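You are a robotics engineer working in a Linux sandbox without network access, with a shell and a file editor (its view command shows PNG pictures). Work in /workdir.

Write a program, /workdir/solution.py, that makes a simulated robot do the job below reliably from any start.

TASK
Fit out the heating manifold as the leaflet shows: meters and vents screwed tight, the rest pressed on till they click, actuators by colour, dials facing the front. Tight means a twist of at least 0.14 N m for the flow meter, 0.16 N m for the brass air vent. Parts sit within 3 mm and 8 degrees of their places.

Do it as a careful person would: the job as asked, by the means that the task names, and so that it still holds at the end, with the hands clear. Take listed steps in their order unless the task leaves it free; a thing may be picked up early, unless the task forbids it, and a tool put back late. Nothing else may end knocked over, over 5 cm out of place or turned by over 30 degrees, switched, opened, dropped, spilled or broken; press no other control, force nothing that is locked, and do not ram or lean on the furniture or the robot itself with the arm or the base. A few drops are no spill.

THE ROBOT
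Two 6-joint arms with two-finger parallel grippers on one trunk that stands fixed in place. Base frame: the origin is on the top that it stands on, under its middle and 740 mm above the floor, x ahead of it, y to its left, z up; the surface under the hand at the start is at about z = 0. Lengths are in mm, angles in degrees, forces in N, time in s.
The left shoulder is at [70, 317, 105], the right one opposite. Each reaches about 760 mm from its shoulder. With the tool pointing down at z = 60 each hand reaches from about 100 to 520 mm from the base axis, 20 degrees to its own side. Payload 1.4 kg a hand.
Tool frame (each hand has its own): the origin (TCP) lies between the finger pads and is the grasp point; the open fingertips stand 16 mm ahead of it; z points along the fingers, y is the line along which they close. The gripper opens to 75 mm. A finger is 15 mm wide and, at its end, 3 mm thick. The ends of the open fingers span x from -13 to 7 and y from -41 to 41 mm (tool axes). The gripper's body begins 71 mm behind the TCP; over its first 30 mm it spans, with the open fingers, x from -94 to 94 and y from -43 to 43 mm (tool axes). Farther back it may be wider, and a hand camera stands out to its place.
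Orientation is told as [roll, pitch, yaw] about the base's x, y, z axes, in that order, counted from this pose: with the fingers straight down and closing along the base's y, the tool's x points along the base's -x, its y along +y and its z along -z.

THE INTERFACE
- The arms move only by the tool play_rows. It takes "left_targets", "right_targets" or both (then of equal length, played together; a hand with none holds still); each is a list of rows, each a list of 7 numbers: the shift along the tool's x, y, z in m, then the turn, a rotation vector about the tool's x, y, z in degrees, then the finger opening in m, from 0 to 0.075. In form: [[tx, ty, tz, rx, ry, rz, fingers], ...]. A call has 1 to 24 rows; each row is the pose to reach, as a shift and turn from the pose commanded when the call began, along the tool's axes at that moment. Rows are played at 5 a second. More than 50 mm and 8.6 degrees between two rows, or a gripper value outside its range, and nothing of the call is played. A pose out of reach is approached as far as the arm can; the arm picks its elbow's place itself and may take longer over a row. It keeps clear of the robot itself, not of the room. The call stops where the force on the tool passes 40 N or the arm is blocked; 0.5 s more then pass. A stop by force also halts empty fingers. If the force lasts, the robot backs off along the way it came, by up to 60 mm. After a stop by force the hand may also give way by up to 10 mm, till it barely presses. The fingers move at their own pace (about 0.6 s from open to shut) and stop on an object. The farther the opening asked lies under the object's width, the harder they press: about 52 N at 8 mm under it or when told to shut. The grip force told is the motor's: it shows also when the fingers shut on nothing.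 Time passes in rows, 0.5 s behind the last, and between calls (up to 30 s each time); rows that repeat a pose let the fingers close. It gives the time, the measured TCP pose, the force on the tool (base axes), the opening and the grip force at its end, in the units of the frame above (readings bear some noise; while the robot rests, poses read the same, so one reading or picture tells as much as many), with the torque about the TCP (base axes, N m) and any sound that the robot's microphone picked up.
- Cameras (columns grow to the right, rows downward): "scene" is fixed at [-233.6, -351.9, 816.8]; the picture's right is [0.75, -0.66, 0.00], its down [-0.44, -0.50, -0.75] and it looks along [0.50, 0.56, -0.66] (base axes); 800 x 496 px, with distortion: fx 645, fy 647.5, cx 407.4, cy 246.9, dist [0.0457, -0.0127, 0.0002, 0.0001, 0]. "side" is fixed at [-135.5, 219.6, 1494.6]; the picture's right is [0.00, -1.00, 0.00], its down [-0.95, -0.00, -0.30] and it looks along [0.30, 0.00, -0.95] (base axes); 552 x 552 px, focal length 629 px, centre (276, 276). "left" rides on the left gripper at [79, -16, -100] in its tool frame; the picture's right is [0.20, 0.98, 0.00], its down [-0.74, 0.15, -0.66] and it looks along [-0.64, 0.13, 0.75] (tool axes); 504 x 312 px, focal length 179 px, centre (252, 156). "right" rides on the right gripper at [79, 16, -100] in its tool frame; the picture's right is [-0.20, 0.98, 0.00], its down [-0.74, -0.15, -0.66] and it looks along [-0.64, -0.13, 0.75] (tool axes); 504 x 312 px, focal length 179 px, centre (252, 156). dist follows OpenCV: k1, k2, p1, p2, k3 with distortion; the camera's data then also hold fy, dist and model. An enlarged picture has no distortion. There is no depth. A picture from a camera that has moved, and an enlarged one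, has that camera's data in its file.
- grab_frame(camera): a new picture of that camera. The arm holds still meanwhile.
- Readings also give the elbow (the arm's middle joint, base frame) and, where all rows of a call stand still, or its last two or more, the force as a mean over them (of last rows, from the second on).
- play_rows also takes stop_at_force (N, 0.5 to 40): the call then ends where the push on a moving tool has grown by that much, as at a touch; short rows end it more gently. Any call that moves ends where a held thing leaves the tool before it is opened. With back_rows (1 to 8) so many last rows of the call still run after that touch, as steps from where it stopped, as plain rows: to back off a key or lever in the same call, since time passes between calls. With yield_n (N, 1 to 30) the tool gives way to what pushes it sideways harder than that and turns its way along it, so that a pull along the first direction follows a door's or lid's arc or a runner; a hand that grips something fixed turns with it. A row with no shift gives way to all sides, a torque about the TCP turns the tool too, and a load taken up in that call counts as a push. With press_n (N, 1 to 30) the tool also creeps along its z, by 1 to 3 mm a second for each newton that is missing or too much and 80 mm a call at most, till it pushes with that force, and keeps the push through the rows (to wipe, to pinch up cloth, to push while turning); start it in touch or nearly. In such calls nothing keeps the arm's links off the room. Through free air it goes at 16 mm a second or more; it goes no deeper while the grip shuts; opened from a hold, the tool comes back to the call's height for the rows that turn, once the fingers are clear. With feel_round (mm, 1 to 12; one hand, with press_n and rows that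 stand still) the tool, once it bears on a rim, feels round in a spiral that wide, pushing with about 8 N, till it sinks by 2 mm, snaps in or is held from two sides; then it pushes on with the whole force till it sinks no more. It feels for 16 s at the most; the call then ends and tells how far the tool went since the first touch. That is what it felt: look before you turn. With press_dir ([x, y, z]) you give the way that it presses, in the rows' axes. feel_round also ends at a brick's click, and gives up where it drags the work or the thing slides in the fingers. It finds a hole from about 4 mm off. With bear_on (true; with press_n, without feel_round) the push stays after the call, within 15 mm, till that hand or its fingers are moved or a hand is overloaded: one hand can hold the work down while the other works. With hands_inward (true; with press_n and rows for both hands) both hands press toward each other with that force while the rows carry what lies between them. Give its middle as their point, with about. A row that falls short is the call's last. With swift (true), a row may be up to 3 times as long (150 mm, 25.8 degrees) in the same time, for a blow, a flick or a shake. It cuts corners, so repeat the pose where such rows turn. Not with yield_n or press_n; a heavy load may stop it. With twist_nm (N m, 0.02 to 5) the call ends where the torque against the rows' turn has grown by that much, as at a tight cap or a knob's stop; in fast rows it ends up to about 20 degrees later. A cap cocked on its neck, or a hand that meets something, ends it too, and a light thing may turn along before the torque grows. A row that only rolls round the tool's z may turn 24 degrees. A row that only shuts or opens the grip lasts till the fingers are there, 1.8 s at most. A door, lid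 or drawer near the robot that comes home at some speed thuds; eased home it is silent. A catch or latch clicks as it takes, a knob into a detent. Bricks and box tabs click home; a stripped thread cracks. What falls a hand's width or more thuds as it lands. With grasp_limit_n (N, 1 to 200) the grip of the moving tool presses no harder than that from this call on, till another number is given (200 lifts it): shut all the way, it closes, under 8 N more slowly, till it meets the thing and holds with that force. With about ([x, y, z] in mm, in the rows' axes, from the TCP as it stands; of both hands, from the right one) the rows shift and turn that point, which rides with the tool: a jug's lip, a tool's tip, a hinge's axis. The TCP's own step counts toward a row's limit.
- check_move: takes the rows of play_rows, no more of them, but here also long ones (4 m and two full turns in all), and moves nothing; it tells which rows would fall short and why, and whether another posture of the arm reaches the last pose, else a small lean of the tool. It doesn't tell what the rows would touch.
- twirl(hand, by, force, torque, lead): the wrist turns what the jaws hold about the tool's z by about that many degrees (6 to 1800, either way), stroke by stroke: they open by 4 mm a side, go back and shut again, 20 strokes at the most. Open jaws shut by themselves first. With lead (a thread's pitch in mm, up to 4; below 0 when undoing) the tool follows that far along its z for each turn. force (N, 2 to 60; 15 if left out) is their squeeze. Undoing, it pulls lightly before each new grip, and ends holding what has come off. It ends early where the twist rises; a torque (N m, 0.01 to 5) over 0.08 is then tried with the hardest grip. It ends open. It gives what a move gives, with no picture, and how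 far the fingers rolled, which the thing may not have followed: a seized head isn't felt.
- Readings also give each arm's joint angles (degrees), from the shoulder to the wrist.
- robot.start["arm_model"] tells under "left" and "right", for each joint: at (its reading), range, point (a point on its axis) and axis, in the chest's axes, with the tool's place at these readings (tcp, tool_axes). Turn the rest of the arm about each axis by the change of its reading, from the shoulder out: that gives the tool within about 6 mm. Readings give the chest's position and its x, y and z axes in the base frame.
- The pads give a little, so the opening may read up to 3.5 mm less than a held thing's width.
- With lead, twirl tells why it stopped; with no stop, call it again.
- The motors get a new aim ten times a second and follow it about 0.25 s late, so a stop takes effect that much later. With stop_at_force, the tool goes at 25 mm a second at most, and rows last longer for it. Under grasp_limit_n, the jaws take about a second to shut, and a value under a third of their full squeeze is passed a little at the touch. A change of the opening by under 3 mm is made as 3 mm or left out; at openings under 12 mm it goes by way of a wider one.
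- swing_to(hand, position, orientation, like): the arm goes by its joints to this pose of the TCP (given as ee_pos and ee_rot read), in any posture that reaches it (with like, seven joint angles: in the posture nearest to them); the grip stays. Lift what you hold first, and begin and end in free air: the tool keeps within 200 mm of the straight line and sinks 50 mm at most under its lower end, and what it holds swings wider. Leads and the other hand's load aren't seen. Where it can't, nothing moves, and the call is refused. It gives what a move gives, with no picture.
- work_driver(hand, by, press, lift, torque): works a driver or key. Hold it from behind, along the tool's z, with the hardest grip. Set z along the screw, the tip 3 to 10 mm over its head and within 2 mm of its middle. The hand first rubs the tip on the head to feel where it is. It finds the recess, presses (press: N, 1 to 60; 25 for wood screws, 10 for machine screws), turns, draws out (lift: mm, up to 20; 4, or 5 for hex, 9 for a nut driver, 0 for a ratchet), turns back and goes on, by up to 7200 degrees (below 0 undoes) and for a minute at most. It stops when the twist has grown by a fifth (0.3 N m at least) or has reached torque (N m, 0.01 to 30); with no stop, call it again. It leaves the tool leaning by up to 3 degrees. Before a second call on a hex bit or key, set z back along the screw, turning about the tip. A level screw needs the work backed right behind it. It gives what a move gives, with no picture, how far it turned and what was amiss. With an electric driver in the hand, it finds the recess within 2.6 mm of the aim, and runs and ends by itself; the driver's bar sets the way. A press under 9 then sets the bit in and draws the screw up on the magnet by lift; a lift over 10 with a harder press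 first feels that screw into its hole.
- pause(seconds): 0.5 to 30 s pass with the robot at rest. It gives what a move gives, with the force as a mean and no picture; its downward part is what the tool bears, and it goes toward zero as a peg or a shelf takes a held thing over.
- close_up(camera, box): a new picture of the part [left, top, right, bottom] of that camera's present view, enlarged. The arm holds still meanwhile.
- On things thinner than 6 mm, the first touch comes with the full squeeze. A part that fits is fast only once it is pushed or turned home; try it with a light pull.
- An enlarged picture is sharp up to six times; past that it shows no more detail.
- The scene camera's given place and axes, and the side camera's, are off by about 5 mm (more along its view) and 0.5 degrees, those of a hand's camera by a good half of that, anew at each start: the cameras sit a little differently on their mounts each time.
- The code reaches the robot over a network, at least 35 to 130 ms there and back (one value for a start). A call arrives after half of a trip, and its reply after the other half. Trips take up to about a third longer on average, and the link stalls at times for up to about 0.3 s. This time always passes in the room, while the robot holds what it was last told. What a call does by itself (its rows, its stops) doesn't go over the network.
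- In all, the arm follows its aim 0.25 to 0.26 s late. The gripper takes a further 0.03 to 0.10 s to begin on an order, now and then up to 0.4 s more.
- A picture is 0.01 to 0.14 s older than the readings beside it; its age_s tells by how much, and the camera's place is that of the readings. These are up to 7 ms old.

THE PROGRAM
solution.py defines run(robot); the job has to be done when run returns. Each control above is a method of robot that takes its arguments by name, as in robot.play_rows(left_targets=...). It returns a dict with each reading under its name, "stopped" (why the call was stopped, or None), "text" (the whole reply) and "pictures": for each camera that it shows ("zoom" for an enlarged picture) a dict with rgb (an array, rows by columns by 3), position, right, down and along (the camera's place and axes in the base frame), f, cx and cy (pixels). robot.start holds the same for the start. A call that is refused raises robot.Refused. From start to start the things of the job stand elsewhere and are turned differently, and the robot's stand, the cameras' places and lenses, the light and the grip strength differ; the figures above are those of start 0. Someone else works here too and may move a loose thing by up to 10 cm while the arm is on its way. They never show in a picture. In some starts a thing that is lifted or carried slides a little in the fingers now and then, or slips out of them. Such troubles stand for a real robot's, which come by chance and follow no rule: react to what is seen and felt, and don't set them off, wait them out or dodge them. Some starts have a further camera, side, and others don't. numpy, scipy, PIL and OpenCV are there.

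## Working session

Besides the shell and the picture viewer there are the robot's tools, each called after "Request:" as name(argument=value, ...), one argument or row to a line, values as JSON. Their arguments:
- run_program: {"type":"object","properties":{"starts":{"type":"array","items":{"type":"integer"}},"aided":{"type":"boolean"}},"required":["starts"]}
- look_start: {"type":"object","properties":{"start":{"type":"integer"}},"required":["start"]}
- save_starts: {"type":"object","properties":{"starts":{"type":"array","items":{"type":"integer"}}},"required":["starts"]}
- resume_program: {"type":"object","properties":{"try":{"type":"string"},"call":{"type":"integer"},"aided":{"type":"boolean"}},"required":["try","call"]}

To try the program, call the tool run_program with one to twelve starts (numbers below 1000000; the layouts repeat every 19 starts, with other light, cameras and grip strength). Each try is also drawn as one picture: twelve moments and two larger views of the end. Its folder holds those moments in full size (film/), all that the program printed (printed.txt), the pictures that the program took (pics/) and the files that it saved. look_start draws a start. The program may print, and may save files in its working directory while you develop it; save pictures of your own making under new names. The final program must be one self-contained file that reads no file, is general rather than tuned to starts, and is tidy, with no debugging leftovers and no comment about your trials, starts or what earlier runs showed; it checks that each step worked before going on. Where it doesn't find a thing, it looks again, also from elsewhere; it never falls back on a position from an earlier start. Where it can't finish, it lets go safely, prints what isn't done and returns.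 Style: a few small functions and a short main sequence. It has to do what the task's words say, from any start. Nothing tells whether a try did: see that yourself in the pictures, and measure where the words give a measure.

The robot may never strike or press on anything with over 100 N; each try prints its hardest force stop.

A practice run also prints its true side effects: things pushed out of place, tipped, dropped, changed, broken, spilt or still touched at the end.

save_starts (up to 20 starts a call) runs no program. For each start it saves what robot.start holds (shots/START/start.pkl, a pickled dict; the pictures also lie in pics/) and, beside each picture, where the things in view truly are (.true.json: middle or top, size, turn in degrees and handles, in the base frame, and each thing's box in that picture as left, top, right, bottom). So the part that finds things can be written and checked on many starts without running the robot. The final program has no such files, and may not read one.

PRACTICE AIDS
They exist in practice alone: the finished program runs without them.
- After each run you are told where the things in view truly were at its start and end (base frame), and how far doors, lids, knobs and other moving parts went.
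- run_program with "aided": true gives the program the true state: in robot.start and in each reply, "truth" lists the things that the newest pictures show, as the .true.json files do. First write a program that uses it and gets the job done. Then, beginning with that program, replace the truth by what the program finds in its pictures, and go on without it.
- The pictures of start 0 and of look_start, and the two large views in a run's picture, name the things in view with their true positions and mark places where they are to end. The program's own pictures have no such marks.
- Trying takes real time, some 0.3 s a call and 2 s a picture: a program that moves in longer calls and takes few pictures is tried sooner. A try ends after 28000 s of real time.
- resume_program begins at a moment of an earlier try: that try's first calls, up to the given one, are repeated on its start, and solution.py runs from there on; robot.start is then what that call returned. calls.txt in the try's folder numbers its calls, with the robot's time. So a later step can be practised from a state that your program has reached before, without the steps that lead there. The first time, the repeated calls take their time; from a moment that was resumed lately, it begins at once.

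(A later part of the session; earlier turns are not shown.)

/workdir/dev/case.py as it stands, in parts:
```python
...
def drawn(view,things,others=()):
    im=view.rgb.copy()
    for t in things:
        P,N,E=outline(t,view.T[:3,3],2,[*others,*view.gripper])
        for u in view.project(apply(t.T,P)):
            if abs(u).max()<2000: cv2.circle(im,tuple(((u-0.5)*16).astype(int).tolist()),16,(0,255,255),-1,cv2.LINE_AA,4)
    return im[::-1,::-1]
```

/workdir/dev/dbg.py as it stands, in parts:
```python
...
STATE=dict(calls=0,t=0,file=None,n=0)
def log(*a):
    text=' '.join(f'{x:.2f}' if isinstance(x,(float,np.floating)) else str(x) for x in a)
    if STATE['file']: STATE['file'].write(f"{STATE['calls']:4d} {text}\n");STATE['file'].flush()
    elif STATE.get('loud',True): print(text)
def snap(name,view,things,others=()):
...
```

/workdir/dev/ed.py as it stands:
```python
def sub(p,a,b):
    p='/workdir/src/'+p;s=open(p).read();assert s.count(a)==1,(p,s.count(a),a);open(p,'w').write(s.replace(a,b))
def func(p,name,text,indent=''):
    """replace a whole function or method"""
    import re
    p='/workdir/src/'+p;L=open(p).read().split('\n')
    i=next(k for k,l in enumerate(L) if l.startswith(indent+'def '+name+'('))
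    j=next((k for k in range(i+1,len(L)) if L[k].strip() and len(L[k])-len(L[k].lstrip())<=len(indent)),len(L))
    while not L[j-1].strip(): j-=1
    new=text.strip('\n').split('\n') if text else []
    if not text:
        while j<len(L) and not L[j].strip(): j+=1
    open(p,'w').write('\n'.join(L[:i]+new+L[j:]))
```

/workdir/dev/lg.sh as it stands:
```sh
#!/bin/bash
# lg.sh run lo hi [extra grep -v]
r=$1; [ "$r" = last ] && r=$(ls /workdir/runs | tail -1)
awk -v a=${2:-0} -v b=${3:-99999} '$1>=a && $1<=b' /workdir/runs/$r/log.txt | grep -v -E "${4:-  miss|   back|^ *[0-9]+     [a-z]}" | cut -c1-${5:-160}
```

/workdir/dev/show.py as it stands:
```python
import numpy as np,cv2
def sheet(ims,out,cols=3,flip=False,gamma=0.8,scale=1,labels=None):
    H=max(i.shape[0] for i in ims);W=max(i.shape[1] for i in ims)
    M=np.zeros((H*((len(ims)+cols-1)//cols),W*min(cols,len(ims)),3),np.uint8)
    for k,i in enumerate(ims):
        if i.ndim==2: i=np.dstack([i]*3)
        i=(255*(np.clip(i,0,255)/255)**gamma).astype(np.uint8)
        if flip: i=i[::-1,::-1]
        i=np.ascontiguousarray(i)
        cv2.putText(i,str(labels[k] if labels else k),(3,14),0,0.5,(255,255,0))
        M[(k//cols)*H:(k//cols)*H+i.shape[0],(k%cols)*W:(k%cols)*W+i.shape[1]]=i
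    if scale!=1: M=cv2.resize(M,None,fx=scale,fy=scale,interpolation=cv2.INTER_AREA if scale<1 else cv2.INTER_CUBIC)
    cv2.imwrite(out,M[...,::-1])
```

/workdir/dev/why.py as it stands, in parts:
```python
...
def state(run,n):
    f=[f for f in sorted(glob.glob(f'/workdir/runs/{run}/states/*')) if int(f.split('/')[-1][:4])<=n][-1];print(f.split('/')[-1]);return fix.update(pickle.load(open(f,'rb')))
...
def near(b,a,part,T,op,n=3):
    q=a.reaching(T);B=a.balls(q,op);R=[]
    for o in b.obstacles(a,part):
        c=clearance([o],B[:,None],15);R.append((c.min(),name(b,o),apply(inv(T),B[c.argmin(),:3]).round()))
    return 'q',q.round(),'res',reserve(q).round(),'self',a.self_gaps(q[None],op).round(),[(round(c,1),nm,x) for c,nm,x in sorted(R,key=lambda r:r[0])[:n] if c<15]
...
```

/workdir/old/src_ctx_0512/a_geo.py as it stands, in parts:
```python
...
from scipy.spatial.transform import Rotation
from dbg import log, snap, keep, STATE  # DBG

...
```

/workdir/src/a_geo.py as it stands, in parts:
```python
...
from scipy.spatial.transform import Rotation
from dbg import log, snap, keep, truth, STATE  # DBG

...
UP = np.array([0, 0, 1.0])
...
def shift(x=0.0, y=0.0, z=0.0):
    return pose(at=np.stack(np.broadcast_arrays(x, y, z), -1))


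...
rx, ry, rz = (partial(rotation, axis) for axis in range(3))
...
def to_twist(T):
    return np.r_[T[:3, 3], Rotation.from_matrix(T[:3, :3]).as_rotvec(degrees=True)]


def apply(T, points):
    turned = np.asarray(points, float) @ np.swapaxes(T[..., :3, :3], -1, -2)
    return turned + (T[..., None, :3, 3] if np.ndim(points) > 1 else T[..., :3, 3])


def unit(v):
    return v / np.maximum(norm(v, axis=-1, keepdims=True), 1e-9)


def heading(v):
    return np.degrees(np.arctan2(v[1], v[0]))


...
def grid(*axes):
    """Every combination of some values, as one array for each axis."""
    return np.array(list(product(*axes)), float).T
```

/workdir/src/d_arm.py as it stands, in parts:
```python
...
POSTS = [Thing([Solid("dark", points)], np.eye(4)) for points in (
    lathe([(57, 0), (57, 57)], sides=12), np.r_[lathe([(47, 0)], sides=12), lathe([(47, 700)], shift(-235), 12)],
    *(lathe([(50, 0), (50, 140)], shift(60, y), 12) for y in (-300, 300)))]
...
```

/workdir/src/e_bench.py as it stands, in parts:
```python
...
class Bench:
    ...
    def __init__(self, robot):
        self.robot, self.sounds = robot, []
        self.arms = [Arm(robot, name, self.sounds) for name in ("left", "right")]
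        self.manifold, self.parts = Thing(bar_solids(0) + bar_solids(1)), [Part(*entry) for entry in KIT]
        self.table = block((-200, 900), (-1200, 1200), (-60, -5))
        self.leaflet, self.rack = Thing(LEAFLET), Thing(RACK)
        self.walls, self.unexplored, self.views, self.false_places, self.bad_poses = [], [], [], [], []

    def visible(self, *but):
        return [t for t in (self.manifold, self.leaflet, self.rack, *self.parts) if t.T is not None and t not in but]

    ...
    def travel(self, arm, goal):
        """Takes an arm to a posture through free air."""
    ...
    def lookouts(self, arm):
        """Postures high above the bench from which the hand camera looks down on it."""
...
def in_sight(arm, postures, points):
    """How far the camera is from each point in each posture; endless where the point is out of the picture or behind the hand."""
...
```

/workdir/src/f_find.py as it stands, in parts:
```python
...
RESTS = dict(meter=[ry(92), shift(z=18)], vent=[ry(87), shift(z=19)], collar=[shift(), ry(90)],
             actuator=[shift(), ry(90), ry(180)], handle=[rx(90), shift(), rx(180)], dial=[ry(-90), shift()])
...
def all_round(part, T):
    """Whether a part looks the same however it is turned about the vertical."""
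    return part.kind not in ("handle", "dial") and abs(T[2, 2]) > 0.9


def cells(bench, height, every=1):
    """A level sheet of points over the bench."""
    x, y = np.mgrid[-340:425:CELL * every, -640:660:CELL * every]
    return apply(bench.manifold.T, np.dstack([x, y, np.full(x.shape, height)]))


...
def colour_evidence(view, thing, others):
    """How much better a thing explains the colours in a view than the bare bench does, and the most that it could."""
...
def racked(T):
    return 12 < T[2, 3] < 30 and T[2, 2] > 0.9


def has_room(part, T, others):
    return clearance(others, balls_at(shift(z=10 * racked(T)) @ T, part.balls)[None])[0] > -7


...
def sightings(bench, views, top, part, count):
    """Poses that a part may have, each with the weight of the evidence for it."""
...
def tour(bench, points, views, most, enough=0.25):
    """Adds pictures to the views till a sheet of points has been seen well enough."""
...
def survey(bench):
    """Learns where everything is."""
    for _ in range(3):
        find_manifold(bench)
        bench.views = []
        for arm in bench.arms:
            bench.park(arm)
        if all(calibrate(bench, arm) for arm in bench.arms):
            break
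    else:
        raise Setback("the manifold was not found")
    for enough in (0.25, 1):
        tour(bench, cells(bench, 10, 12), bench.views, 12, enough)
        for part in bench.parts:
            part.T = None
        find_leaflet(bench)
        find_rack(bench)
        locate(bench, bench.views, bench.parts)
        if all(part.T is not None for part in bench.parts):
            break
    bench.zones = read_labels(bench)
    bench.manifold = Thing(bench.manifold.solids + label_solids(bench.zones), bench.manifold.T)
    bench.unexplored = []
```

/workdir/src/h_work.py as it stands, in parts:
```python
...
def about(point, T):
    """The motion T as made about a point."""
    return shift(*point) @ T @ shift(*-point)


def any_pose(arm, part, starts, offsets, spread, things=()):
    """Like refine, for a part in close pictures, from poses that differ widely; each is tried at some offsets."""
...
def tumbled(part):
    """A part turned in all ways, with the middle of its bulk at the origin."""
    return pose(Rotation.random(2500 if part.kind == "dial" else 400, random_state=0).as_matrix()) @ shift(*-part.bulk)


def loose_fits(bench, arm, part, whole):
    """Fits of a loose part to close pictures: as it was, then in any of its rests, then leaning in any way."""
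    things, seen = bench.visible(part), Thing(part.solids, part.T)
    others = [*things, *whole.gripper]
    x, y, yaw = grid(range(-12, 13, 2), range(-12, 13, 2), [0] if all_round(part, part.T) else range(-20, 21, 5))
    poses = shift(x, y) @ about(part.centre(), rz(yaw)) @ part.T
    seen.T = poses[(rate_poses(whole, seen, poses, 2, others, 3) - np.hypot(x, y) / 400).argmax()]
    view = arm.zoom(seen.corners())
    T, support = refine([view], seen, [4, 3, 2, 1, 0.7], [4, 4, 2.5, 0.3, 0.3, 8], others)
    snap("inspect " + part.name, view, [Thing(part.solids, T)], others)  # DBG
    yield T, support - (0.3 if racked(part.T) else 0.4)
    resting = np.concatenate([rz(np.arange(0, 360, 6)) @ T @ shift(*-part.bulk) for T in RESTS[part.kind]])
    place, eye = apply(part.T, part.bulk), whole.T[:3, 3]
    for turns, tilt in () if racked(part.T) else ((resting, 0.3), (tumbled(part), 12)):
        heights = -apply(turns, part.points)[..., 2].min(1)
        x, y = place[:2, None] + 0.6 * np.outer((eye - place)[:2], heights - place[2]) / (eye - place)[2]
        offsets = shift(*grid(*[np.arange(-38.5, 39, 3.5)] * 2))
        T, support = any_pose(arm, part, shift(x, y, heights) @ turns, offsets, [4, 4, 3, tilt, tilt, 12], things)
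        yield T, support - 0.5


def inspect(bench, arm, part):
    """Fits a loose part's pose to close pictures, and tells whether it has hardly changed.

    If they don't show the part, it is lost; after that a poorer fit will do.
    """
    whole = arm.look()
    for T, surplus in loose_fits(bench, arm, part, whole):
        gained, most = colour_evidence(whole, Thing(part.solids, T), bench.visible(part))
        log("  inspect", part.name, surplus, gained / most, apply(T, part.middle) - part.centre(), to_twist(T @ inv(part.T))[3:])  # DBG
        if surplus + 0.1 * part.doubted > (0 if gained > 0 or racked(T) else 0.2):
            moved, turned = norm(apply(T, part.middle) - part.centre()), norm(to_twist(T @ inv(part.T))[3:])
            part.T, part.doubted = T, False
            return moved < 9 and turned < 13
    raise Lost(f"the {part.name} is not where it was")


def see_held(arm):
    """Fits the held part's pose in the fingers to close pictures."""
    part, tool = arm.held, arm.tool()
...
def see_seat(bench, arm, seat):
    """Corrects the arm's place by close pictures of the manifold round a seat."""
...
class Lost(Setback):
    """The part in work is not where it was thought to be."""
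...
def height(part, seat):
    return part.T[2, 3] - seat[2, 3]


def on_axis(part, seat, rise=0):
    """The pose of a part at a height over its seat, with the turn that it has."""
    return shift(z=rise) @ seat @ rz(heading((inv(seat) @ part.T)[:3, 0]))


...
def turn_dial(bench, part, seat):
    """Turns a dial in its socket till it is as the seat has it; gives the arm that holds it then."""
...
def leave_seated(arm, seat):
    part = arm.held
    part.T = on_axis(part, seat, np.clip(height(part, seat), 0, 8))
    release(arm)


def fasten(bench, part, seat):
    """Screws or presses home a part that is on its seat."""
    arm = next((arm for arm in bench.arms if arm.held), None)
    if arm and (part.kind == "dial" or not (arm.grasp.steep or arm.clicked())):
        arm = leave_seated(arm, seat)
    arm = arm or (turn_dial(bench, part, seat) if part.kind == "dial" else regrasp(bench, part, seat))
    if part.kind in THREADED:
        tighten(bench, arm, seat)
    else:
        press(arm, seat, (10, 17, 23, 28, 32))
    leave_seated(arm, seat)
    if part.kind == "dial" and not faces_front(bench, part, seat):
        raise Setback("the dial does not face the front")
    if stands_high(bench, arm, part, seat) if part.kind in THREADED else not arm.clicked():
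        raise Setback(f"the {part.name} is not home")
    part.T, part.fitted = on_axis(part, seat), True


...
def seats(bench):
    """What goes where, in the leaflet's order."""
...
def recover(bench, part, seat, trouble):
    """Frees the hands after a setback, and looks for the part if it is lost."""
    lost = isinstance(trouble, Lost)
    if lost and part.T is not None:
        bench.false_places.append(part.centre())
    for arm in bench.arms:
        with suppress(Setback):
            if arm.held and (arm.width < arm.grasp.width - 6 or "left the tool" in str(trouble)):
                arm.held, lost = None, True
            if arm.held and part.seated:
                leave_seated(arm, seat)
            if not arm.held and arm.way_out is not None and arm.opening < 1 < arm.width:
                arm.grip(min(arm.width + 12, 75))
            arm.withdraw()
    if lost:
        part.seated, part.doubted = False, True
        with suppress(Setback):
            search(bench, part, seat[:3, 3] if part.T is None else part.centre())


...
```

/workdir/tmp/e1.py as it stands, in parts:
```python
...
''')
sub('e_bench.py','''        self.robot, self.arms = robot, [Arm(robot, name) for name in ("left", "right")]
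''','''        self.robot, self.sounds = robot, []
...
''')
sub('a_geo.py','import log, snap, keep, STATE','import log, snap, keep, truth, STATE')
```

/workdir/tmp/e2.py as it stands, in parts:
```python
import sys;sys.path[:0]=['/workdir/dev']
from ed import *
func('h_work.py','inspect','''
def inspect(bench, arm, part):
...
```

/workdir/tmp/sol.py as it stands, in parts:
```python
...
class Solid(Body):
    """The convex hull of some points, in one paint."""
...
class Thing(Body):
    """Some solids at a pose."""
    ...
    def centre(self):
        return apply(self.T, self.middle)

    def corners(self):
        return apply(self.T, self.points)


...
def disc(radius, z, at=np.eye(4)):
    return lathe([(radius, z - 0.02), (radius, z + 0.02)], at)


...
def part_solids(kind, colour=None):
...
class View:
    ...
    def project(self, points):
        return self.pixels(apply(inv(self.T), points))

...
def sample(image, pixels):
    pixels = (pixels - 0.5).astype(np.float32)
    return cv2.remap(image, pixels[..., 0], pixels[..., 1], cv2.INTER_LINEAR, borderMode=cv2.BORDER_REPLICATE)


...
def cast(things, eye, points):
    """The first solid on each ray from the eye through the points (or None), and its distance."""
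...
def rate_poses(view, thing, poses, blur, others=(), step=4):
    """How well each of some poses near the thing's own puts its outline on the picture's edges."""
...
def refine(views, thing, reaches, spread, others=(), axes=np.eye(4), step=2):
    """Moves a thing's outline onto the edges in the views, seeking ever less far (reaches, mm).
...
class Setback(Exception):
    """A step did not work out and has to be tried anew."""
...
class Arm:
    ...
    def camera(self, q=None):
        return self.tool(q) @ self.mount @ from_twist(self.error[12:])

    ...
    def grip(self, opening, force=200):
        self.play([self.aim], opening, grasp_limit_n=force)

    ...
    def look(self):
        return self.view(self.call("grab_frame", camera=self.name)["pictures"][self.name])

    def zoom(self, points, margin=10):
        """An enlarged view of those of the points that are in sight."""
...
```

```bash
cd /workdir; cat > tmp/e3.py <<'E'
import sys;sys.path[:0]=['/workdir/dev']
from ed import *
func('f_find.py','locate','''
def locate(bench):
    """Gives a place to each part without one that the survey's views show."""
    top = cache(partial(top_view, bench, bench.views))
    for greys in (False, True, True):
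        missing = [part for part in bench.parts if part.T is None and (greys or part.kind != "dial")]
        found = [(weight, name, T) for name, part in {part.name: part for part in missing}.items()
                 for weight, T in sightings(bench, bench.views, top, part, 4 + sum(p.name == name for p in missing))]
        for weight, name, T in sorted(found, key=lambda entry: -entry[0]):
            part = next((part for part in missing if part.name == name and part.T is None), None)
            if part and has_room(part, T, bench.visible()):
                part.T = T
                log("  found", name, part.centre().round(), weight)  # DBG
''')
sub('f_find.py','locate(bench, bench.views, bench.parts)','locate(bench)')
sub('e_bench.py','self.walls, self.unexplored, self.views, self.false_places, self.bad_poses = [], [], [], [], []','self.walls, self.unexplored, self.views, self.bad_poses = [], [], [], []')
func('h_work.py','search','''
def look_at(bench, part, toward=UP):
    """Takes a hand camera to where it sees a part closely from one side; gives that arm."""
    point, choices = apply(part.T, part.bulk), []
    for arm in bench.arms:
        pool = bench.lookouts(arm)
        eyes, distance = arm.camera(pool)[:, :3, 3], in_sight(arm, pool, point[None])[:, 0]
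        _, free = cast([*bench.visible(part), *POSTS], point, eyes)
        worth = np.exp(5 * unit(eyes - point) @ toward) / np.maximum(distance, 150) * np.where(free > distance, 1, 0.1)
        choices.append((worth.max(), arm, pool[worth.argmax()]))
    worth, arm, q = max(choices, key=lambda choice: choice[0])
    if not worth:
        raise Setback(f"the {part.name} can't be seen")
    bench.travel(arm, q)
    return arm


def search(bench, part, near):
    """Looks for a part round a place, then all over the bench, and has a close look at whatever is like it."""
    for arm in bench.arms:
        arm.grip(75)
    x, y = np.mgrid[-120:121:20, -120:121:20]
    views, part.T, part.doubted = [], None, False
    for points, most, count in ((np.dstack([x + near[0], y + near[1], 0 * x + 10]), 4, 2), (cells(bench, 10, 12), 14, 8)):
        tour(bench, points, views, most, 1)
        found = sightings(bench, views, cache(partial(top_view, bench, views)), part, 4 + count)
        for _, part.T in sorted(found, key=lambda entry: -entry[0])[:count]:
            log("  maybe", part.name, part.centre().round(), _)  # DBG
            with suppress(Setback):
                inspect(bench, look_at(bench, part), part)
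                part.doubted = True
                return
        part.T = None
''')
sub('h_work.py','''    if lost and part.T is not None:
        bench.false_places.append(part.centre())
''','')
sub('h_work.py','''        part.seated, part.doubted = False, True
''','''        part.seated = False
''')
func('h_work.py','loose_fits','''
def loose_fits(bench, arm, part, whole):
    """Fits of a loose part to close pictures, with the support that each has to spare: first as it was,
    then in any of its rests, then leaning in any way."""
    things, seen = bench.visible(part), Thing(part.solids, part.T)
    others = [*things, *whole.gripper]
    x, y, yaw = grid(range(-12, 13, 2), range(-12, 13, 2), [0] if all_round(part, part.T) else range(-20, 21, 5))
    poses = shift(x, y) @ about(part.centre(), rz(yaw)) @ part.T
    seen.T = poses[(rate_poses(whole, seen, poses, 2, others, 3) - np.hypot(x, y) / 400).argmax()]
    view = arm.zoom(seen.corners())
    T, support = refine([view], seen, [4, 3, 2, 1, 0.7], [4, 4, 2.5, 0.3, 0.3, 8], others)
    snap("inspect " + part.name, view, [Thing(part.solids, T)], others)  # DBG
    yield T, support - (0.3 if racked(part.T) else 0.4)
    resting = np.concatenate([rz(np.arange(0, 360, 6)) @ T @ shift(*-part.bulk) for T in RESTS[part.kind]])
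    place, offsets = apply(part.T, part.bulk), shift(*grid(*[np.arange(-38.5, 39, 3.5)] * 2))
    for turns, tilt in () if racked(part.T) else ((resting, 0.3), (tumbled(part), 12)):
        heights = -apply(turns, part.points)[..., 2].min(1)
        x, y = (place + np.outer(heights - place[2], unit(whole.T[:3, 3] - place)))[:, :2].T
        T, support = any_pose(arm, part, shift(x, y, heights) @ turns, offsets, [4, 4, 3, tilt, tilt, 12], things)
        yield T, support - 0.5
''')
func('h_work.py','inspect','''
def inspect(bench, arm, part):
    """Fits a loose part's pose to close pictures, and tells whether it has hardly changed.

    If they don't show the part, it is lost; once it is found again, a poorer fit will do.
    """
    whole, likeness = arm.look(), []
    for T, spare in loose_fits(bench, arm, part, whole):
        likeness.append(np.divide(*colour_evidence(whole, Thing(part.solids, T), bench.visible(part))))
        moved, turned = norm(apply(T, part.middle) - part.centre()), norm(to_twist(T @ inv(part.T))[3:])
        log("  inspect", part.name, spare, likeness[-1], apply(T, part.middle) - part.centre(), to_twist(T @ inv(part.T))[3:])  # DBG
        if spare + 0.1 * part.doubted > 0 and (likeness[-1] > 0 or racked(T) or spare > 0.2 and moved < 20):
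            part.T, part.doubted = T, False
            return moved < 9 and turned < 13
        if len(likeness) == 2 and max(likeness) < 0:
            break
    raise Lost(f"the {part.name} is not where it was")
''')
func('h_work.py','faces_front','''
def faces_front(bench, dial, seat, elevation=55):
    """Looks at a dial in its socket from the front, and tells whether its printed side is turned straight there."""
    arm = look_at(bench, dial, (seat @ ry(elevation))[:3, :3] @ (-1, 0, 0))
    see_seat(bench, arm, seat)
    starts = dial.T @ rz(np.arange(0, 360, 15))
    T, support = any_pose(arm, dial, starts, shift(z=np.arange(-8, 9, 2)), [1, 1, 4, 1, 1, 15])
    T = T @ rz(180 * (apply(inv(T), arm.camera()[:3, 3])[0] > 0))
    y, z = np.mgrid[-12:12:0.4, 39:63:0.4]
    view = arm.zoom(dial.corners())
    grey = sample(view.smooth, view.project(apply(T, np.dstack([0 * y - 7, y, z])))).mean(-1)
    printed = np.mean(grey < 0.8 * cv2.GaussianBlur(grey, (0, 0), 4)) > 0.015
    log("  check dial", support, to_twist(inv(seat) @ T), "thought", heading((inv(seat) @ dial.T)[:3, 0]), "print", 100 * np.mean(grey < 0.8 * cv2.GaussianBlur(grey, (0, 0), 4)), "eye", apply(inv(seat), arm.camera()[:3, 3]).round() - (0, 0, 51))  # DBG
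    dial.T = on_axis(Thing(dial.solids, T), seat, height(dial, seat)) @ rz(180 * (not printed))
    return abs(heading((inv(seat) @ dial.T)[:3, 0])) < 4
''')
sub('a_geo.py','keep, truth, STATE','keep, STATE')
E
python tmp/e3.py; cat > dev/cfg.py <<'E'
import glob
states=glob.glob('/workdir/runs/047_start42/states/0336_end.pkl')+glob.glob('/workdir/runs/047_start39/states/030*_end.pkl')
def exp(b,S):
    for k in (16,17):
        seat=S[k][1];d=min((p for p in b.parts if p.kind=='dial'),key=lambda p:norm(p.T[:3,3]-seat[:3,3]));T0=d.T
        for e in (20,35,50,50,65,65,90):
            d.T=T0
            try: faces_front(b,d,seat,e)
            except Setback as x: log('!!',x)
        a=look_at(b,d);r=b.robot.grab_frame(camera=a.name);log('T',[(t['name'][:8]) for t in r.get('truth',[])])
        log('T',[t for t in r.get('truth',[]) if 'dial' in t['name']],heading(seat[:3,0]),seat[:3,3])
E
ls runs/047_start42/states/*end* runs/047_start39/states/*end*
```

```text
runs/047_start39/states/0307_end.pkl
runs/047_start42/states/0334_end.pkl
```

```bash
cd /workdir; sed -i 's/0336_end/0334_end/' dev/cfg.py
```

```text
(no output)
```

Request:
resume_program(
  try="047_start39",
  call=307,
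  aided=true,
)

```text
start 39: the program crashed; ended at 627 s after 0 calls; force stops 0; side effects: none; picture: runs/048_start39/film.png
truly, at the start (base frame, mm): flow meter middle [313.0, 130.0, 53.0], turned -107.0 degrees; flow meter middle [294.0, 67.0, 53.0], turned -107.0 degrees; flow meter middle [274.0, 4.0, 53.0], turned -107.0 degrees; flow meter middle [374.0, 111.0, 53.0], turned -107.0 degrees; red locking collar middle [296.0, 691.0, 11.0], turned -148.0 degrees; red locking collar middle [125.0, 426.0, 11.0], turned 54.0 degrees; red locking collar middle [226.0, 485.0, 11.0], turned -59.0 degrees; red locking collar middle [186.0, 767.0, 11.0], turned -169.0 degrees; brass air vent middle [355.0, 48.0, 52.0], turned -107.0 degrees; brass air vent middle [336.0, -15.0, 52.0], turned -107.0 degrees; green actuator middle [322.0, 517.0, 26.0], turned -56.0 degrees; yellow actuator middle [384.0, 804.0, 21.0], turned -3.0 degrees; purple actuator middle [445.0, 557.0, 21.0], turned 51.0 degrees; orange actuator middle [448.0, 659.0, 26.0], turned -78.0 degrees; red valve handle middle [536.0, 404.0, 9.0], turned -78.0 degrees; blue valve handle middle [87.0, 620.0, 9.0], turned -126.0 degrees
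truly, at the end (base frame, mm): flow meter middle [313.0, 130.0, 53.0], turned -107.0 degrees; flow meter middle [294.0, 67.0, 53.0], turned -107.0 degrees; flow meter middle [274.0, 4.0, 53.0], turned -107.0 degrees; flow meter middle [374.0, 111.0, 53.0], turned -107.0 degrees; red locking collar middle [296.0, 691.0, 11.0], turned -148.0 degrees; red locking collar middle [125.0, 426.0, 11.0], turned 54.0 degrees; red locking collar middle [226.0, 485.0, 11.0], turned -59.0 degrees; red locking collar middle [186.0, 767.0, 11.0], turned -169.0 degrees; brass air vent middle [355.0, 48.0, 52.0], turned -107.0 degrees; brass air vent middle [336.0, -15.0, 52.0], turned -107.0 degrees; green actuator middle [322.0, 517.0, 26.0], turned -56.0 degrees; yellow actuator middle [384.0, 804.0, 21.0], turned -3.0 degrees; purple actuator middle [445.0, 557.0, 21.0], turned 51.0 degrees; orange actuator middle [448.0, 659.0, 26.0], turned -78.0 degrees; red valve handle middle [536.0, 404.0, 9.0], turned -78.0 degrees; blue valve handle middle [87.0, 620.0, 9.0], turned -126.0 degrees
Traceback (most recent call last):
  File "/workdir/dev/x3.py", line 11, in run
    f=next(f for f in cfg['states'] if abs(pickle.load(open(f,'rb')).time-robot.start['time'])<0.35)
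StopIteration
```

```bash
cd /workdir; dev/lg.sh last 0 9999 "seat|route" 260
```

```text
awk: fatal: cannot open file `/workdir/runs/048_start39/log.txt' for reading: No such file or directory
```

```bash
cd /workdir; tail -5 runs/047_start39/calls.txt; python -c "
import sys;sys.path[:0]=['dev']
from why import *
print(state('047_start39',307).time)"; sed -i "s/f=next(f for f in cfg\['states'\] if abs(pickle.load(open(f,'rb')).time-robot.start\['time'\])<0.35)/f=min(cfg['states'],key=lambda f:abs(pickle.load(open(f,'rb')).time-robot.start['time']))/" dev/x3.py; grep -n "f=min" dev/x3.py
```

```text
305 626.4 s grab_frame
306 626.6 s close_up
307 627.4 s close_up
308 630.4 s play_rows
309 632.7 s play_rows
0307_end.pkl
626.0
11:        f=min(cfg['states'],key=lambda f:abs(pickle.load(open(f,'rb')).time-robot.start['time']))
```

Request:
resume_program(
  try="047_start39",
  call=307,
  aided=true,
)

```text
start 39: the program ran to its end; ended at 728 s after 92 calls; force stops 0; side effects: none; picture: runs/049_start39/film.png
truly, at the start (base frame, mm): flow meter middle [313.0, 130.0, 53.0], turned -107.0 degrees; flow meter middle [294.0, 67.0, 53.0], turned -107.0 degrees; flow meter middle [274.0, 4.0, 53.0], turned -107.0 degrees; flow meter middle [374.0, 111.0, 53.0], turned -107.0 degrees; red locking collar middle [296.0, 691.0, 11.0], turned -148.0 degrees; red locking collar middle [125.0, 426.0, 11.0], turned 54.0 degrees; red locking collar middle [226.0, 485.0, 11.0], turned -59.0 degrees; red locking collar middle [186.0, 767.0, 11.0], turned -169.0 degrees; brass air vent middle [355.0, 48.0, 52.0], turned -107.0 degrees; brass air vent middle [336.0, -15.0, 52.0], turned -107.0 degrees; green actuator middle [322.0, 517.0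, 26.0], turned -56.0 degrees; yellow actuator middle [384.0, 804.0, 21.0], turned -3.0 degrees; purple actuator middle [445.0, 557.0, 21.0], turned 51.0 degrees; orange actuator middle [448.0, 659.0, 26.0], turned -78.0 degrees; red valve handle middle [536.0, 404.0, 9.0], turned -78.0 degrees; blue valve handle middle [87.0, 620.0, 9.0], turned -126.0 degrees
truly, at the end (base frame, mm): flow meter middle [313.0, 130.0, 53.0], turned -107.0 degrees; flow meter middle [294.0, 67.0, 53.0], turned -107.0 degrees; flow meter middle [274.0, 4.0, 53.0], turned -107.0 degrees; flow meter middle [374.0, 111.0, 53.0], turned -107.0 degrees; red locking collar middle [296.0, 691.0, 11.0], turned -148.0 degrees; red locking collar middle [125.0, 426.0, 11.0], turned 54.0 degrees; red locking collar middle [226.0, 485.0, 11.0], turned -59.0 degrees; red locking collar middle [186.0, 767.0, 11.0], turned -169.0 degrees; brass air vent middle [355.0, 48.0, 52.0], turned -107.0 degrees; brass air vent middle [336.0, -15.0, 52.0], turned -107.0 degrees; green actuator middle [322.0, 517.0, 26.0], turned -56.0 degrees; yellow actuator middle [384.0, 804.0, 21.0], turned -3.0 degrees; purple actuator middle [445.0, 557.0, 21.0], turned 51.0 degrees; orange actuator middle [448.0, 659.0, 26.0], turned -78.0 degrees; red valve handle middle [536.0, 404.0, 9.0], turned -78.0 degrees; blue valve handle middle [87.0, 620.0, 9.0], turned -126.0 degrees
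```

```bash
cd /workdir; dev/lg.sh last 0 9999 "seat|route" 260
```

```text
 313   check dial 0.31 [ 0.2 -0.5  1.1 -0.1  0.  13.4] thought 0.80 print 12.89 eye [-152.  -22.   62.]
 319   check dial 0.54 [ 0.3 -0.4  0.   0.   0.4  0.9] thought 0.80 print 11.28 eye [-130.  -15.  122.]
 326   check dial 0.45 [ 1.  -0.4  0.3  0.1  0.1  0.6] thought 0.80 print 10.94 eye [-60.  -9. 134.]
 333   check dial 0.44 [0.2 0.2 0.6 0.6 0.2 0.5] thought 0.80 print 12.03 eye [-106.   15.  131.]
 339   check dial 0.45 [-0.5  0.1  0.8  0.2  0.   0.8] thought 0.80 print 11.86 eye [-75.  22. 133.]
 345   check dial 0.42 [0.3 0.2 1.1 0.1 0.2 0.8] thought 0.80 print 11.17 eye [-51. -35. 131.]
 351   check dial 0.33 [ 0.1  0.5 -2.  -0.2  0.5 -0.1] thought 0.80 print 0.00 eye [ -9.  -1. 127.]
 353 T ['flow met', 'flow met', 'flow met', 'flow met', 'red lock', 'red lock', 'red lock', 'red lock', 'brass ai', 'brass ai', 'green ac', 'yellow a', 'purple a', 'orange a', 'red valv', 'blue val']
 353 T [] 0.20 [379.  461.2 124.7]
 359   check dial 0.77 [ 0.5  0.1  0.8 -0.1  0.2 -1.8] thought -4.67 print 13.25 eye [-132.  -20.   75.]
 365   check dial 0.49 [-1.   0.1  0.7  0.4  1.   0.2] thought -4.67 print 12.39 eye [-168.    8.   82.]
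 372   check dial 0.40 [-0.3 -0.1  0.6 -0.   0.5  0.3] thought -4.67 print 12.86 eye [-88. -31.  97.]
 378   check dial 0.58 [-0.1 -0.4  0.3  0.2  0.1  0.2] thought -4.67 print 12.53 eye [-118.    5.  107.]
 384   check dial 0.47 [ 0.5 -0.5  0.9  0.1  0.  -0.1] thought -4.67 print 11.25 eye [-75.  -6. 137.]
 391   check dial 0.58 [ 1.5  0.1  1.   0.5 -0.3  0.7] thought -4.67 print 10.22 eye [-49. -17. 143.]
 397   check dial 0.72 [ 0.6 -0.2 -0.5  0.1  0.2 -0.6] thought -4.67 print 9.00 eye [-29.   5. 134.]
 399 T ['flow met', 'flow met', 'flow met', 'flow met', 'red lock', 'red lock', 'red lock', 'red lock', 'brass ai', 'brass ai', 'green ac', 'yellow a', 'purple a', 'orange a', 'red valv', 'blue val']
 399 T [] 0.20 [289.3 460.9  84.5]
```

```bash
cd /workdir; cat > dev/cfg.py <<'E'
import glob
states=glob.glob('/workdir/runs/047_start42/states/0334_end.pkl')
def exp(b,S):
    b.sounds.append('snap')
    for k in (16,17):
        seat=S[k][1];d=min((p for p in b.parts if p.kind=='dial'),key=lambda p:norm(p.T[:3,3]-seat[:3,3]));T0=d.T
        for i in range(2): d.T=T0;faces_front(b,d,seat)
        for yaw in (8,-60,180) if k==16 else (-8,120):
            try:
                log('== to',yaw);a=turn_dial(b,d,seat@rz(yaw));leave_seated(a,seat);d.T=seat
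                faces_front(b,d,seat);log('belief',heading((inv(seat)@d.T)[:3,0]))
            except Setback as x: log('!!',x)
        fasten(b,d,seat)
E
```

```text
(no output)
```

Request:
resume_program(
  try="047_start42",
  call=334,
)

```text
start 42: the program crashed; ended at 870 s after 170 calls; force stops 1, the hardest at 40 N; side effects: none; picture: runs/050_start42/film.png
truly, at the start (base frame, mm): flow meter middle [271.0, -240.0, 53.0], turned -96.0 degrees; flow meter middle [264.0, -305.0, 53.0], turned -96.0 degrees; flow meter middle [257.0, -371.0, 53.0], turned -96.0 degrees; flow meter middle [334.0, -246.0, 53.0], turned -96.0 degrees; red locking collar middle [103.0, 119.0, 11.0], turned -7.0 degrees; red locking collar middle [122.0, 372.0, 11.0], turned 120.0 degrees; red locking collar middle [446.0, 363.0, 11.0], turned 126.0 degrees; red locking collar middle [676.0, 324.0, 11.0], turned 119.0 degrees; brass air vent middle [328.0, -312.0, 52.0], turned -96.0 degrees; brass air vent middle [321.0, -377.0, 52.0], turned -96.0 degrees; green actuator middle [353.0, 279.0, 26.0], turned -112.0 degrees; yellow actuator middle [374.0, 435.0, 21.0], turned -69.0 degrees; purple actuator middle [464.0, 293.0, 21.0], turned -12.0 degrees; orange actuator middle [338.0, 365.0, 26.0], turned -88.0 degrees; red valve handle middle [484.0, 67.0, 9.0], turned -25.0 degrees; blue valve handle middle [454.0, 230.0, 9.0], turned 3.0 degrees
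truly, at the end (base frame, mm): flow meter middle [271.0, -240.0, 53.0], turned -96.0 degrees; flow meter middle [264.0, -305.0, 53.0], turned -96.0 degrees; flow meter middle [257.0, -371.0, 53.0], turned -96.0 degrees; flow meter middle [334.0, -246.0, 53.0], turned -96.0 degrees; red locking collar middle [103.0, 119.0, 11.0], turned -7.0 degrees; red locking collar middle [122.0, 372.0, 11.0], turned 120.0 degrees; red locking collar middle [446.0, 363.0, 11.0], turned 126.0 degrees; red locking collar middle [676.0, 324.0, 11.0], turned 119.0 degrees; brass air vent middle [328.0, -312.0, 52.0], turned -96.0 degrees; brass air vent middle [321.0, -377.0, 52.0], turned -96.0 degrees; green actuator middle [353.0, 279.0, 26.0], turned -112.0 degrees; yellow actuator middle [374.0, 435.0, 21.0], turned -69.0 degrees; purple actuator middle [464.0, 293.0, 21.0], turned -12.0 degrees; orange actuator middle [338.0, 365.0, 26.0], turned -88.0 degrees; red valve handle middle [484.0, 67.0, 9.0], turned -25.0 degrees; blue valve handle middle [454.0, 230.0, 9.0], turned 3.0 degrees
Traceback (most recent call last):
  File "/workdir/dev/x3.py", line 19, in run
    cfg.update({k:v for k,v in globals().items() if k not in cfg});cfg['exp'](b,S);keep('end',b);return
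                                                                   ~~~~~~~~~~^^^^^
  File "<string>", line 13, in exp
  File "/workdir/src/h_work.py", line 413, in fasten
    raise Setback("the dial does not face the front")
d_arm.Setback: the dial does not face the front
```

```bash
cd /workdir; dev/lg.sh last 0 9999 "seat|route|miss| at |grip" 200
```

```text
 340   check dial 0.56 [ 0.   0.2 -0.7 -0.3 -0.1  4.4] thought -1.03 print 11.42 eye [-67. -17.  75.]
 346   check dial 0.48 [-0.4  0.3  0.7  0.1  0.6  3.7] thought -1.03 print 9.94 eye [-77.   3. 129.]
 346 == to 8
 346   turn dial -4.28 4.28 532.51 13
 357   turned [ 0.7 -0.2  1.3 -0.3  0.2 -0.9]
 365   check dial 0.62 [ 0.8  0.4 -0.3 -0.1 -0.7  8.7] thought 0.00 print 11.03 eye [-46.  -2.  82.]
 365 belief 8.73
 365 == to -60
 365   turn dial 68.73 -68.73 529.28 13
 376   turned [-0.5  0.9  2.5  0.6 -0.7  0.7]
 385   check dial 0.53 [ -0.2   0.    1.2   0.   -0.1 -59.6] thought 0.00 print 0.03 eye [-48. -15.  79.]
 385 belief 120.35
 385 == to 180
 385   turn dial -59.65 59.65 529.77 12
 397   turned [-1.  -0.3 -0.9  0.3  0.5 -0.2]
 405   check dial 0.58 [ 0.9  0.1 -0.7 -0.2 -0.9 -2.6] thought 0.00 print 12.58 eye [-75. -14.  98.]
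 405 belief -2.61
 405   turn dial -2.61 2.61 532.65 12
 418   turned [ 0.5  1.   0.  -0.3 -0.2 -0.8]
 428   check dial 0.49 [ 0.1  0.4  0.9 -0.2  0.1 -0.3] thought -0.93 print 12.83 eye [-77.   8. 136.]
 434   check dial 0.48 [ 0.5  0.2 -1.5 -0.4 -0.7  8.6] thought -1.30 print 10.08 eye [-95. -14. 117.]
 441   check dial 0.56 [-0.5 -0.3  0.9 -0.1  0.6  4.6] thought -1.30 print 9.11 eye [-73. -15. 126.]
 441 == to -8
 441   turn dial 12.62 -12.62 532.45 12
 452   turned [ 0.7  2.4  0.7  0.8 -0.1  0.1]
 461   check dial 0.43 [  0.6   0.   -1.1  -0.1  -0.5 -12.8] thought 0.00 print 9.94 eye [-97.  15. 135.]
 461 belief -12.75
 461 == to 120
 461   turn dial -132.75 132.75 525.17 5
 474   turned [-0.8 -1.  -1.3 -0.3  0.5 -0. ]
 482   check dial 0.46 [ -0.1   0.2  -0.4  -0.3  -0.3 -60. ] thought 0.00 print 0.00 eye [-93. -30. 123.]
 482 belief 119.99
 482   turn dial 119.99 -119.99 525.82 5
 495   turned [ 0.8 -3.1 -2.9 -1.  -0.5 -0. ]
 504   check dial 0.46 [ 0.6 -0.  -1.1 -0.1 -0.9  4.4] thought -0.01 print 8.44 eye [-86.  19. 132.]
```

```bash
cd /workdir; ls runs/050_start42/snaps | grep pkl | tr '\n' ' '; cat > tmp/d1.py <<'E'
import sys;sys.path[:0]=['/workdir/dev']
from case import *
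from show import sheet
def load(f):
    v,(T,)=pickle.load(open(f,'rb'));v.smooth=cv2.GaussianBlur(v.rgb.astype(np.float32),(0,0),0.8);return v,T
def crop(v,T,im,k=3):
    c=v.project(apply(T,(0,0,47)));r=int(v.f/norm(apply(T,(0,0,51))-v.T[:3,3])*30);c=(v.size-c).astype(int)
    im=cv2.copyMakeBorder(np.ascontiguousarray(im),200,200,200,200,0);return cv2.resize(im[c[1]+200-r:c[1]+200+r,c[0]+200-r:c[0]+200+r],(340,340),interpolation=cv2.INTER_CUBIC)
if __name__=='__main__':
  ims=[]
  F=[glob.glob(f'runs/050_start42/snaps/0{n}.pkl')[0] for n in (433,440,503,427)]
  for d in (0,1):
    for f in F:
      v,T=load(f);ims.append(crop(v,T,drawn(v,[Thing(part_solids('dial'),T)]*d)))
  sheet(ims,'tmp/s.png',4,gamma=0.7)
E
python tmp/d1.py
```

```text
0339.pkl 0345.pkl 0364.pkl 0384.pkl 0404.pkl 0427.pkl 0433.pkl 0440.pkl 0460.pkl 0481.pkl 0503.pkl 
```

View /workdir/tmp/s.png

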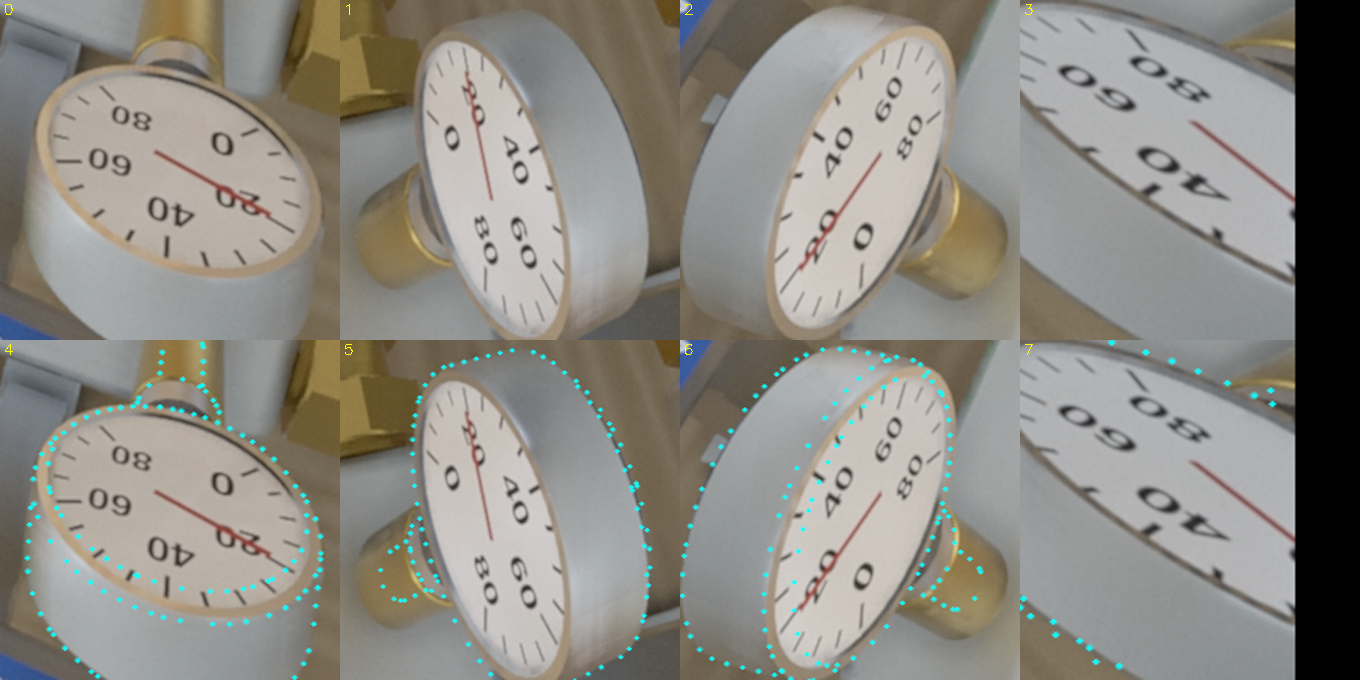

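```bash
cd /workdir; cat > tmp/d2.py <<'E'
import sys;sys.path[:0]=['/workdir/tmp']
from d1 import *
import why
back=shift(z=51)@ry(90)
def model(k):
    S=part_solids('dial')
    if k>=1: S=S+[Solid('mirror',disc(20,-7.3,back))]
    if k==2: S=S+[Solid('mirror',disc(18.3,-7.35,back))]
    if k==3: S=S+[Solid('white',disc(18.3,-7.35,back))]
    return S
ims=[]
for run,n in (('049_start39',9999),('050_start42',9999),('047_start42',999),('047_start39',999),('047_start44',999)):
    b=why.state({'049':'047_start39','050':'047_start42'}.get(run[:3],run),n);S=seats(b)
    for f in sorted(glob.glob(f'runs/{run}/snaps/*.pkl')):
        v,T=load(f);seat=min((s for _,s in S[16:]),key=lambda s:norm(s[:3,3]-T[:3,3]));out=''
        if norm(seat[:3,3]-T[:3,3])>15: continue
        others=[b.manifold,*v.gripper];e=apply(inv(seat),v.T[:3,3])-(0,0,51)
        for k in range(4):
            M=model(k);fits=[refine([v],Thing(M,seat@rz(y)),[4,3,2,1,.7],[1,1,4,1,1,15],others) for y in range(-80,81,20)]
            F,s=max(fits,key=lambda f:f[1]);t=to_twist(inv(seat)@F);out+=f' | {s:.2f} z{t[2]:4.1f} {t[5]:5.1f}'
            if k==2 and len(ims)<8 and run[:3]=='050': ims.append(crop(v,F,drawn(v,[Thing(M,F)],others)))
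        print(run[:3],f[-8:-4],f'el {np.degrees(np.arctan2(e[2],norm(e[:2]))):.0f}',out)
sheet(ims,'tmp/s.png',4,gamma=0.7)
E
python tmp/d2.py
```

```text
0307_end.pkl
049 0312 el 22  | 0.47 z 1.6   6.5 | 0.41 z 1.5   7.3 | 0.29 z 1.5  11.3 | 0.18 z 1.6  -6.7
049 0318 el 43  | 0.54 z 0.6  -3.9 | 0.43 z 0.9  -8.5 | 0.65 z 0.5   0.6 | 0.58 z 0.5   0.6
049 0325 el 65  | 0.50 z 0.2   1.1 | 0.38 z 0.6   0.7 | 0.50 z 0.1   0.5 | 0.46 z 0.2   0.4
049 0332 el 51  | 0.56 z 0.7   0.9 | 0.38 z 1.2   8.5 | 0.63 z 0.6   0.8 | 0.55 z 0.7   0.7
049 0338 el 60  | 0.56 z 0.2   1.3 | 0.41 z 0.6   3.0 | 0.46 z 0.2   1.0 | 0.45 z 0.3   0.9
049 0344 el 65  | 0.44 z 0.9   0.8 | 0.37 z 1.2   0.4 | 0.34 z 1.1   0.9 | 0.33 z 1.0   1.2
049 0350 el 86  | 0.40 z 0.1   0.2 | 0.41 z 1.1   0.3 | 0.29 z 0.8   0.4 | 0.32 z 0.0  -0.1
049 0358 el 29  | 0.83 z 0.9  -2.2 | 0.48 z 1.1 -10.3 | 0.62 z 0.8  -1.5 | 0.41 z 1.0  -3.6
049 0364 el 26  | 0.65 z 1.0  -1.4 | 0.50 z 1.2  -4.8 | 0.60 z 0.6   1.8 | 0.39 z 1.3  -4.3
049 0371 el 46  | 0.58 z 1.2   0.9 | 0.36 z 0.8  10.3 | 0.35 z 0.2  -1.7 | 0.37 z 0.4   0.5
049 0377 el 42  | 0.85 z 0.4   1.2 | 0.69 z 0.5   2.6 | 0.64 z 0.2   0.7 | 0.40 z 0.6  -3.6
049 0383 el 61  | 0.51 z 0.9  -0.3 | 0.47 z 1.1  -0.1 | 0.57 z 0.8   0.1 | 0.50 z 1.0   0.1
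049 0390 el 70  | 0.56 z 1.0   0.5 | 0.41 z 1.3  -0.0 | 0.51 z 1.0   0.5 | 0.48 z 1.2   0.4
049 0396 el 77  | 0.68 z 0.2  -0.5 | 0.67 z 1.5  -0.6 | 0.61 z 0.9  -0.1 | 0.64 z 0.9  -0.3
0334_end.pkl
050 0339 el 47  | 0.75 z-0.9   1.8 | 0.52 z-0.6  -0.6 | 0.57 z-0.7   4.3 | 0.50 z-0.8   6.0
050 0345 el 59  | 0.53 z 0.6   3.9 | 0.40 z 0.2   9.2 | 0.47 z 0.2   4.9 | 0.36 z 0.3   4.8
050 0364 el 61  | 0.65 z-0.4   9.2 | 0.47 z-0.5   9.8 | 0.48 z-0.3   8.0 | 0.41 z-0.0   8.3
050 0384 el 57  | 0.53 z 1.1 -59.4 | 0.57 z 1.1 -59.0 | 0.57 z 1.1 -59.0 | 0.57 z 1.1 -59.0
050 0404 el 52  | 0.60 z-0.7  -2.5 | 0.48 z-0.4  -3.2 | 0.53 z-0.2  -1.0 | 0.46 z-0.2  -2.5
050 0427 el 60  | 0.51 z 0.6  -0.8 | 0.48 z 0.3  -0.9 | 0.45 z 0.3  -0.3 | 0.46 z 0.3  -0.6
050 0433 el 50  | 0.80 z 0.4   5.2 | 0.61 z 0.4   4.6 | 0.64 z 0.3   2.7 | 0.41 z 0.5   1.9
050 0440 el 59  | 0.64 z 0.8   4.4 | 0.54 z 0.8   5.3 | 0.53 z 0.4   5.2 | 0.43 z 1.0   3.3
050 0460 el 54  | 0.68 z 0.7  -7.4 | 0.47 z 0.7  -9.7 | 0.48 z 0.6  -6.5 | 0.33 z 0.4  -7.0
050 0481 el 52  | 0.30 z-0.2 -62.9 | 0.26 z 0.1 -64.6 | 0.46 z 0.3 -60.4 | 0.18 z 0.2 -66.2
050 0503 el 56  | 0.59 z 0.6   0.0 | 0.50 z 0.9   1.7 | 0.46 z 0.6   0.9 | 0.34 z 0.4   1.6
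0334_end.pkl
047 0190 el 43  | 0.71 z 1.0  -5.2 | 0.66 z 1.1  -4.5 | 0.69 z 1.1  -0.4 | 0.53 z 1.2  -4.8
047 0210 el 42  | 0.81 z 0.9   5.4 | 0.64 z 1.1   1.1 | 0.74 z 0.7   4.0 | 0.47 z 1.0   0.2
047 0313 el 45  | 0.75 z 1.1  -0.6 | 0.53 z 1.5  -9.0 | 0.62 z 1.2  -4.9 | 0.48 z 1.3  -5.6
047 0333 el 45  | 0.81 z 1.1   5.0 | 0.73 z 1.0   3.1 | 0.65 z 1.0   1.6 | 0.55 z 1.0   2.3
0307_end.pkl
047 0205 el 43  | 0.72 z 0.9  -3.8 | 0.48 z 1.2  -7.8 | 0.76 z 0.8   0.1 | 0.55 z 1.1  -4.2
047 0306 el 47  | 0.92 z 0.8   0.4 | 0.86 z 0.9  -1.9 | 0.82 z 0.8  -0.9 | 0.58 z 0.9  -2.4
0261_end.pkl
047 0184 el 45  | 0.61 z 0.9   1.1 | 0.38 z 1.3  10.9 | 0.59 z 1.0   3.9 | 0.53 z 0.8   3.2
047 0260 el 46  | 0.85 z 0.9   0.6 | 0.54 z 1.1   8.4 | 0.76 z 0.8   0.8 | 0.57 z 0.9   1.6
```

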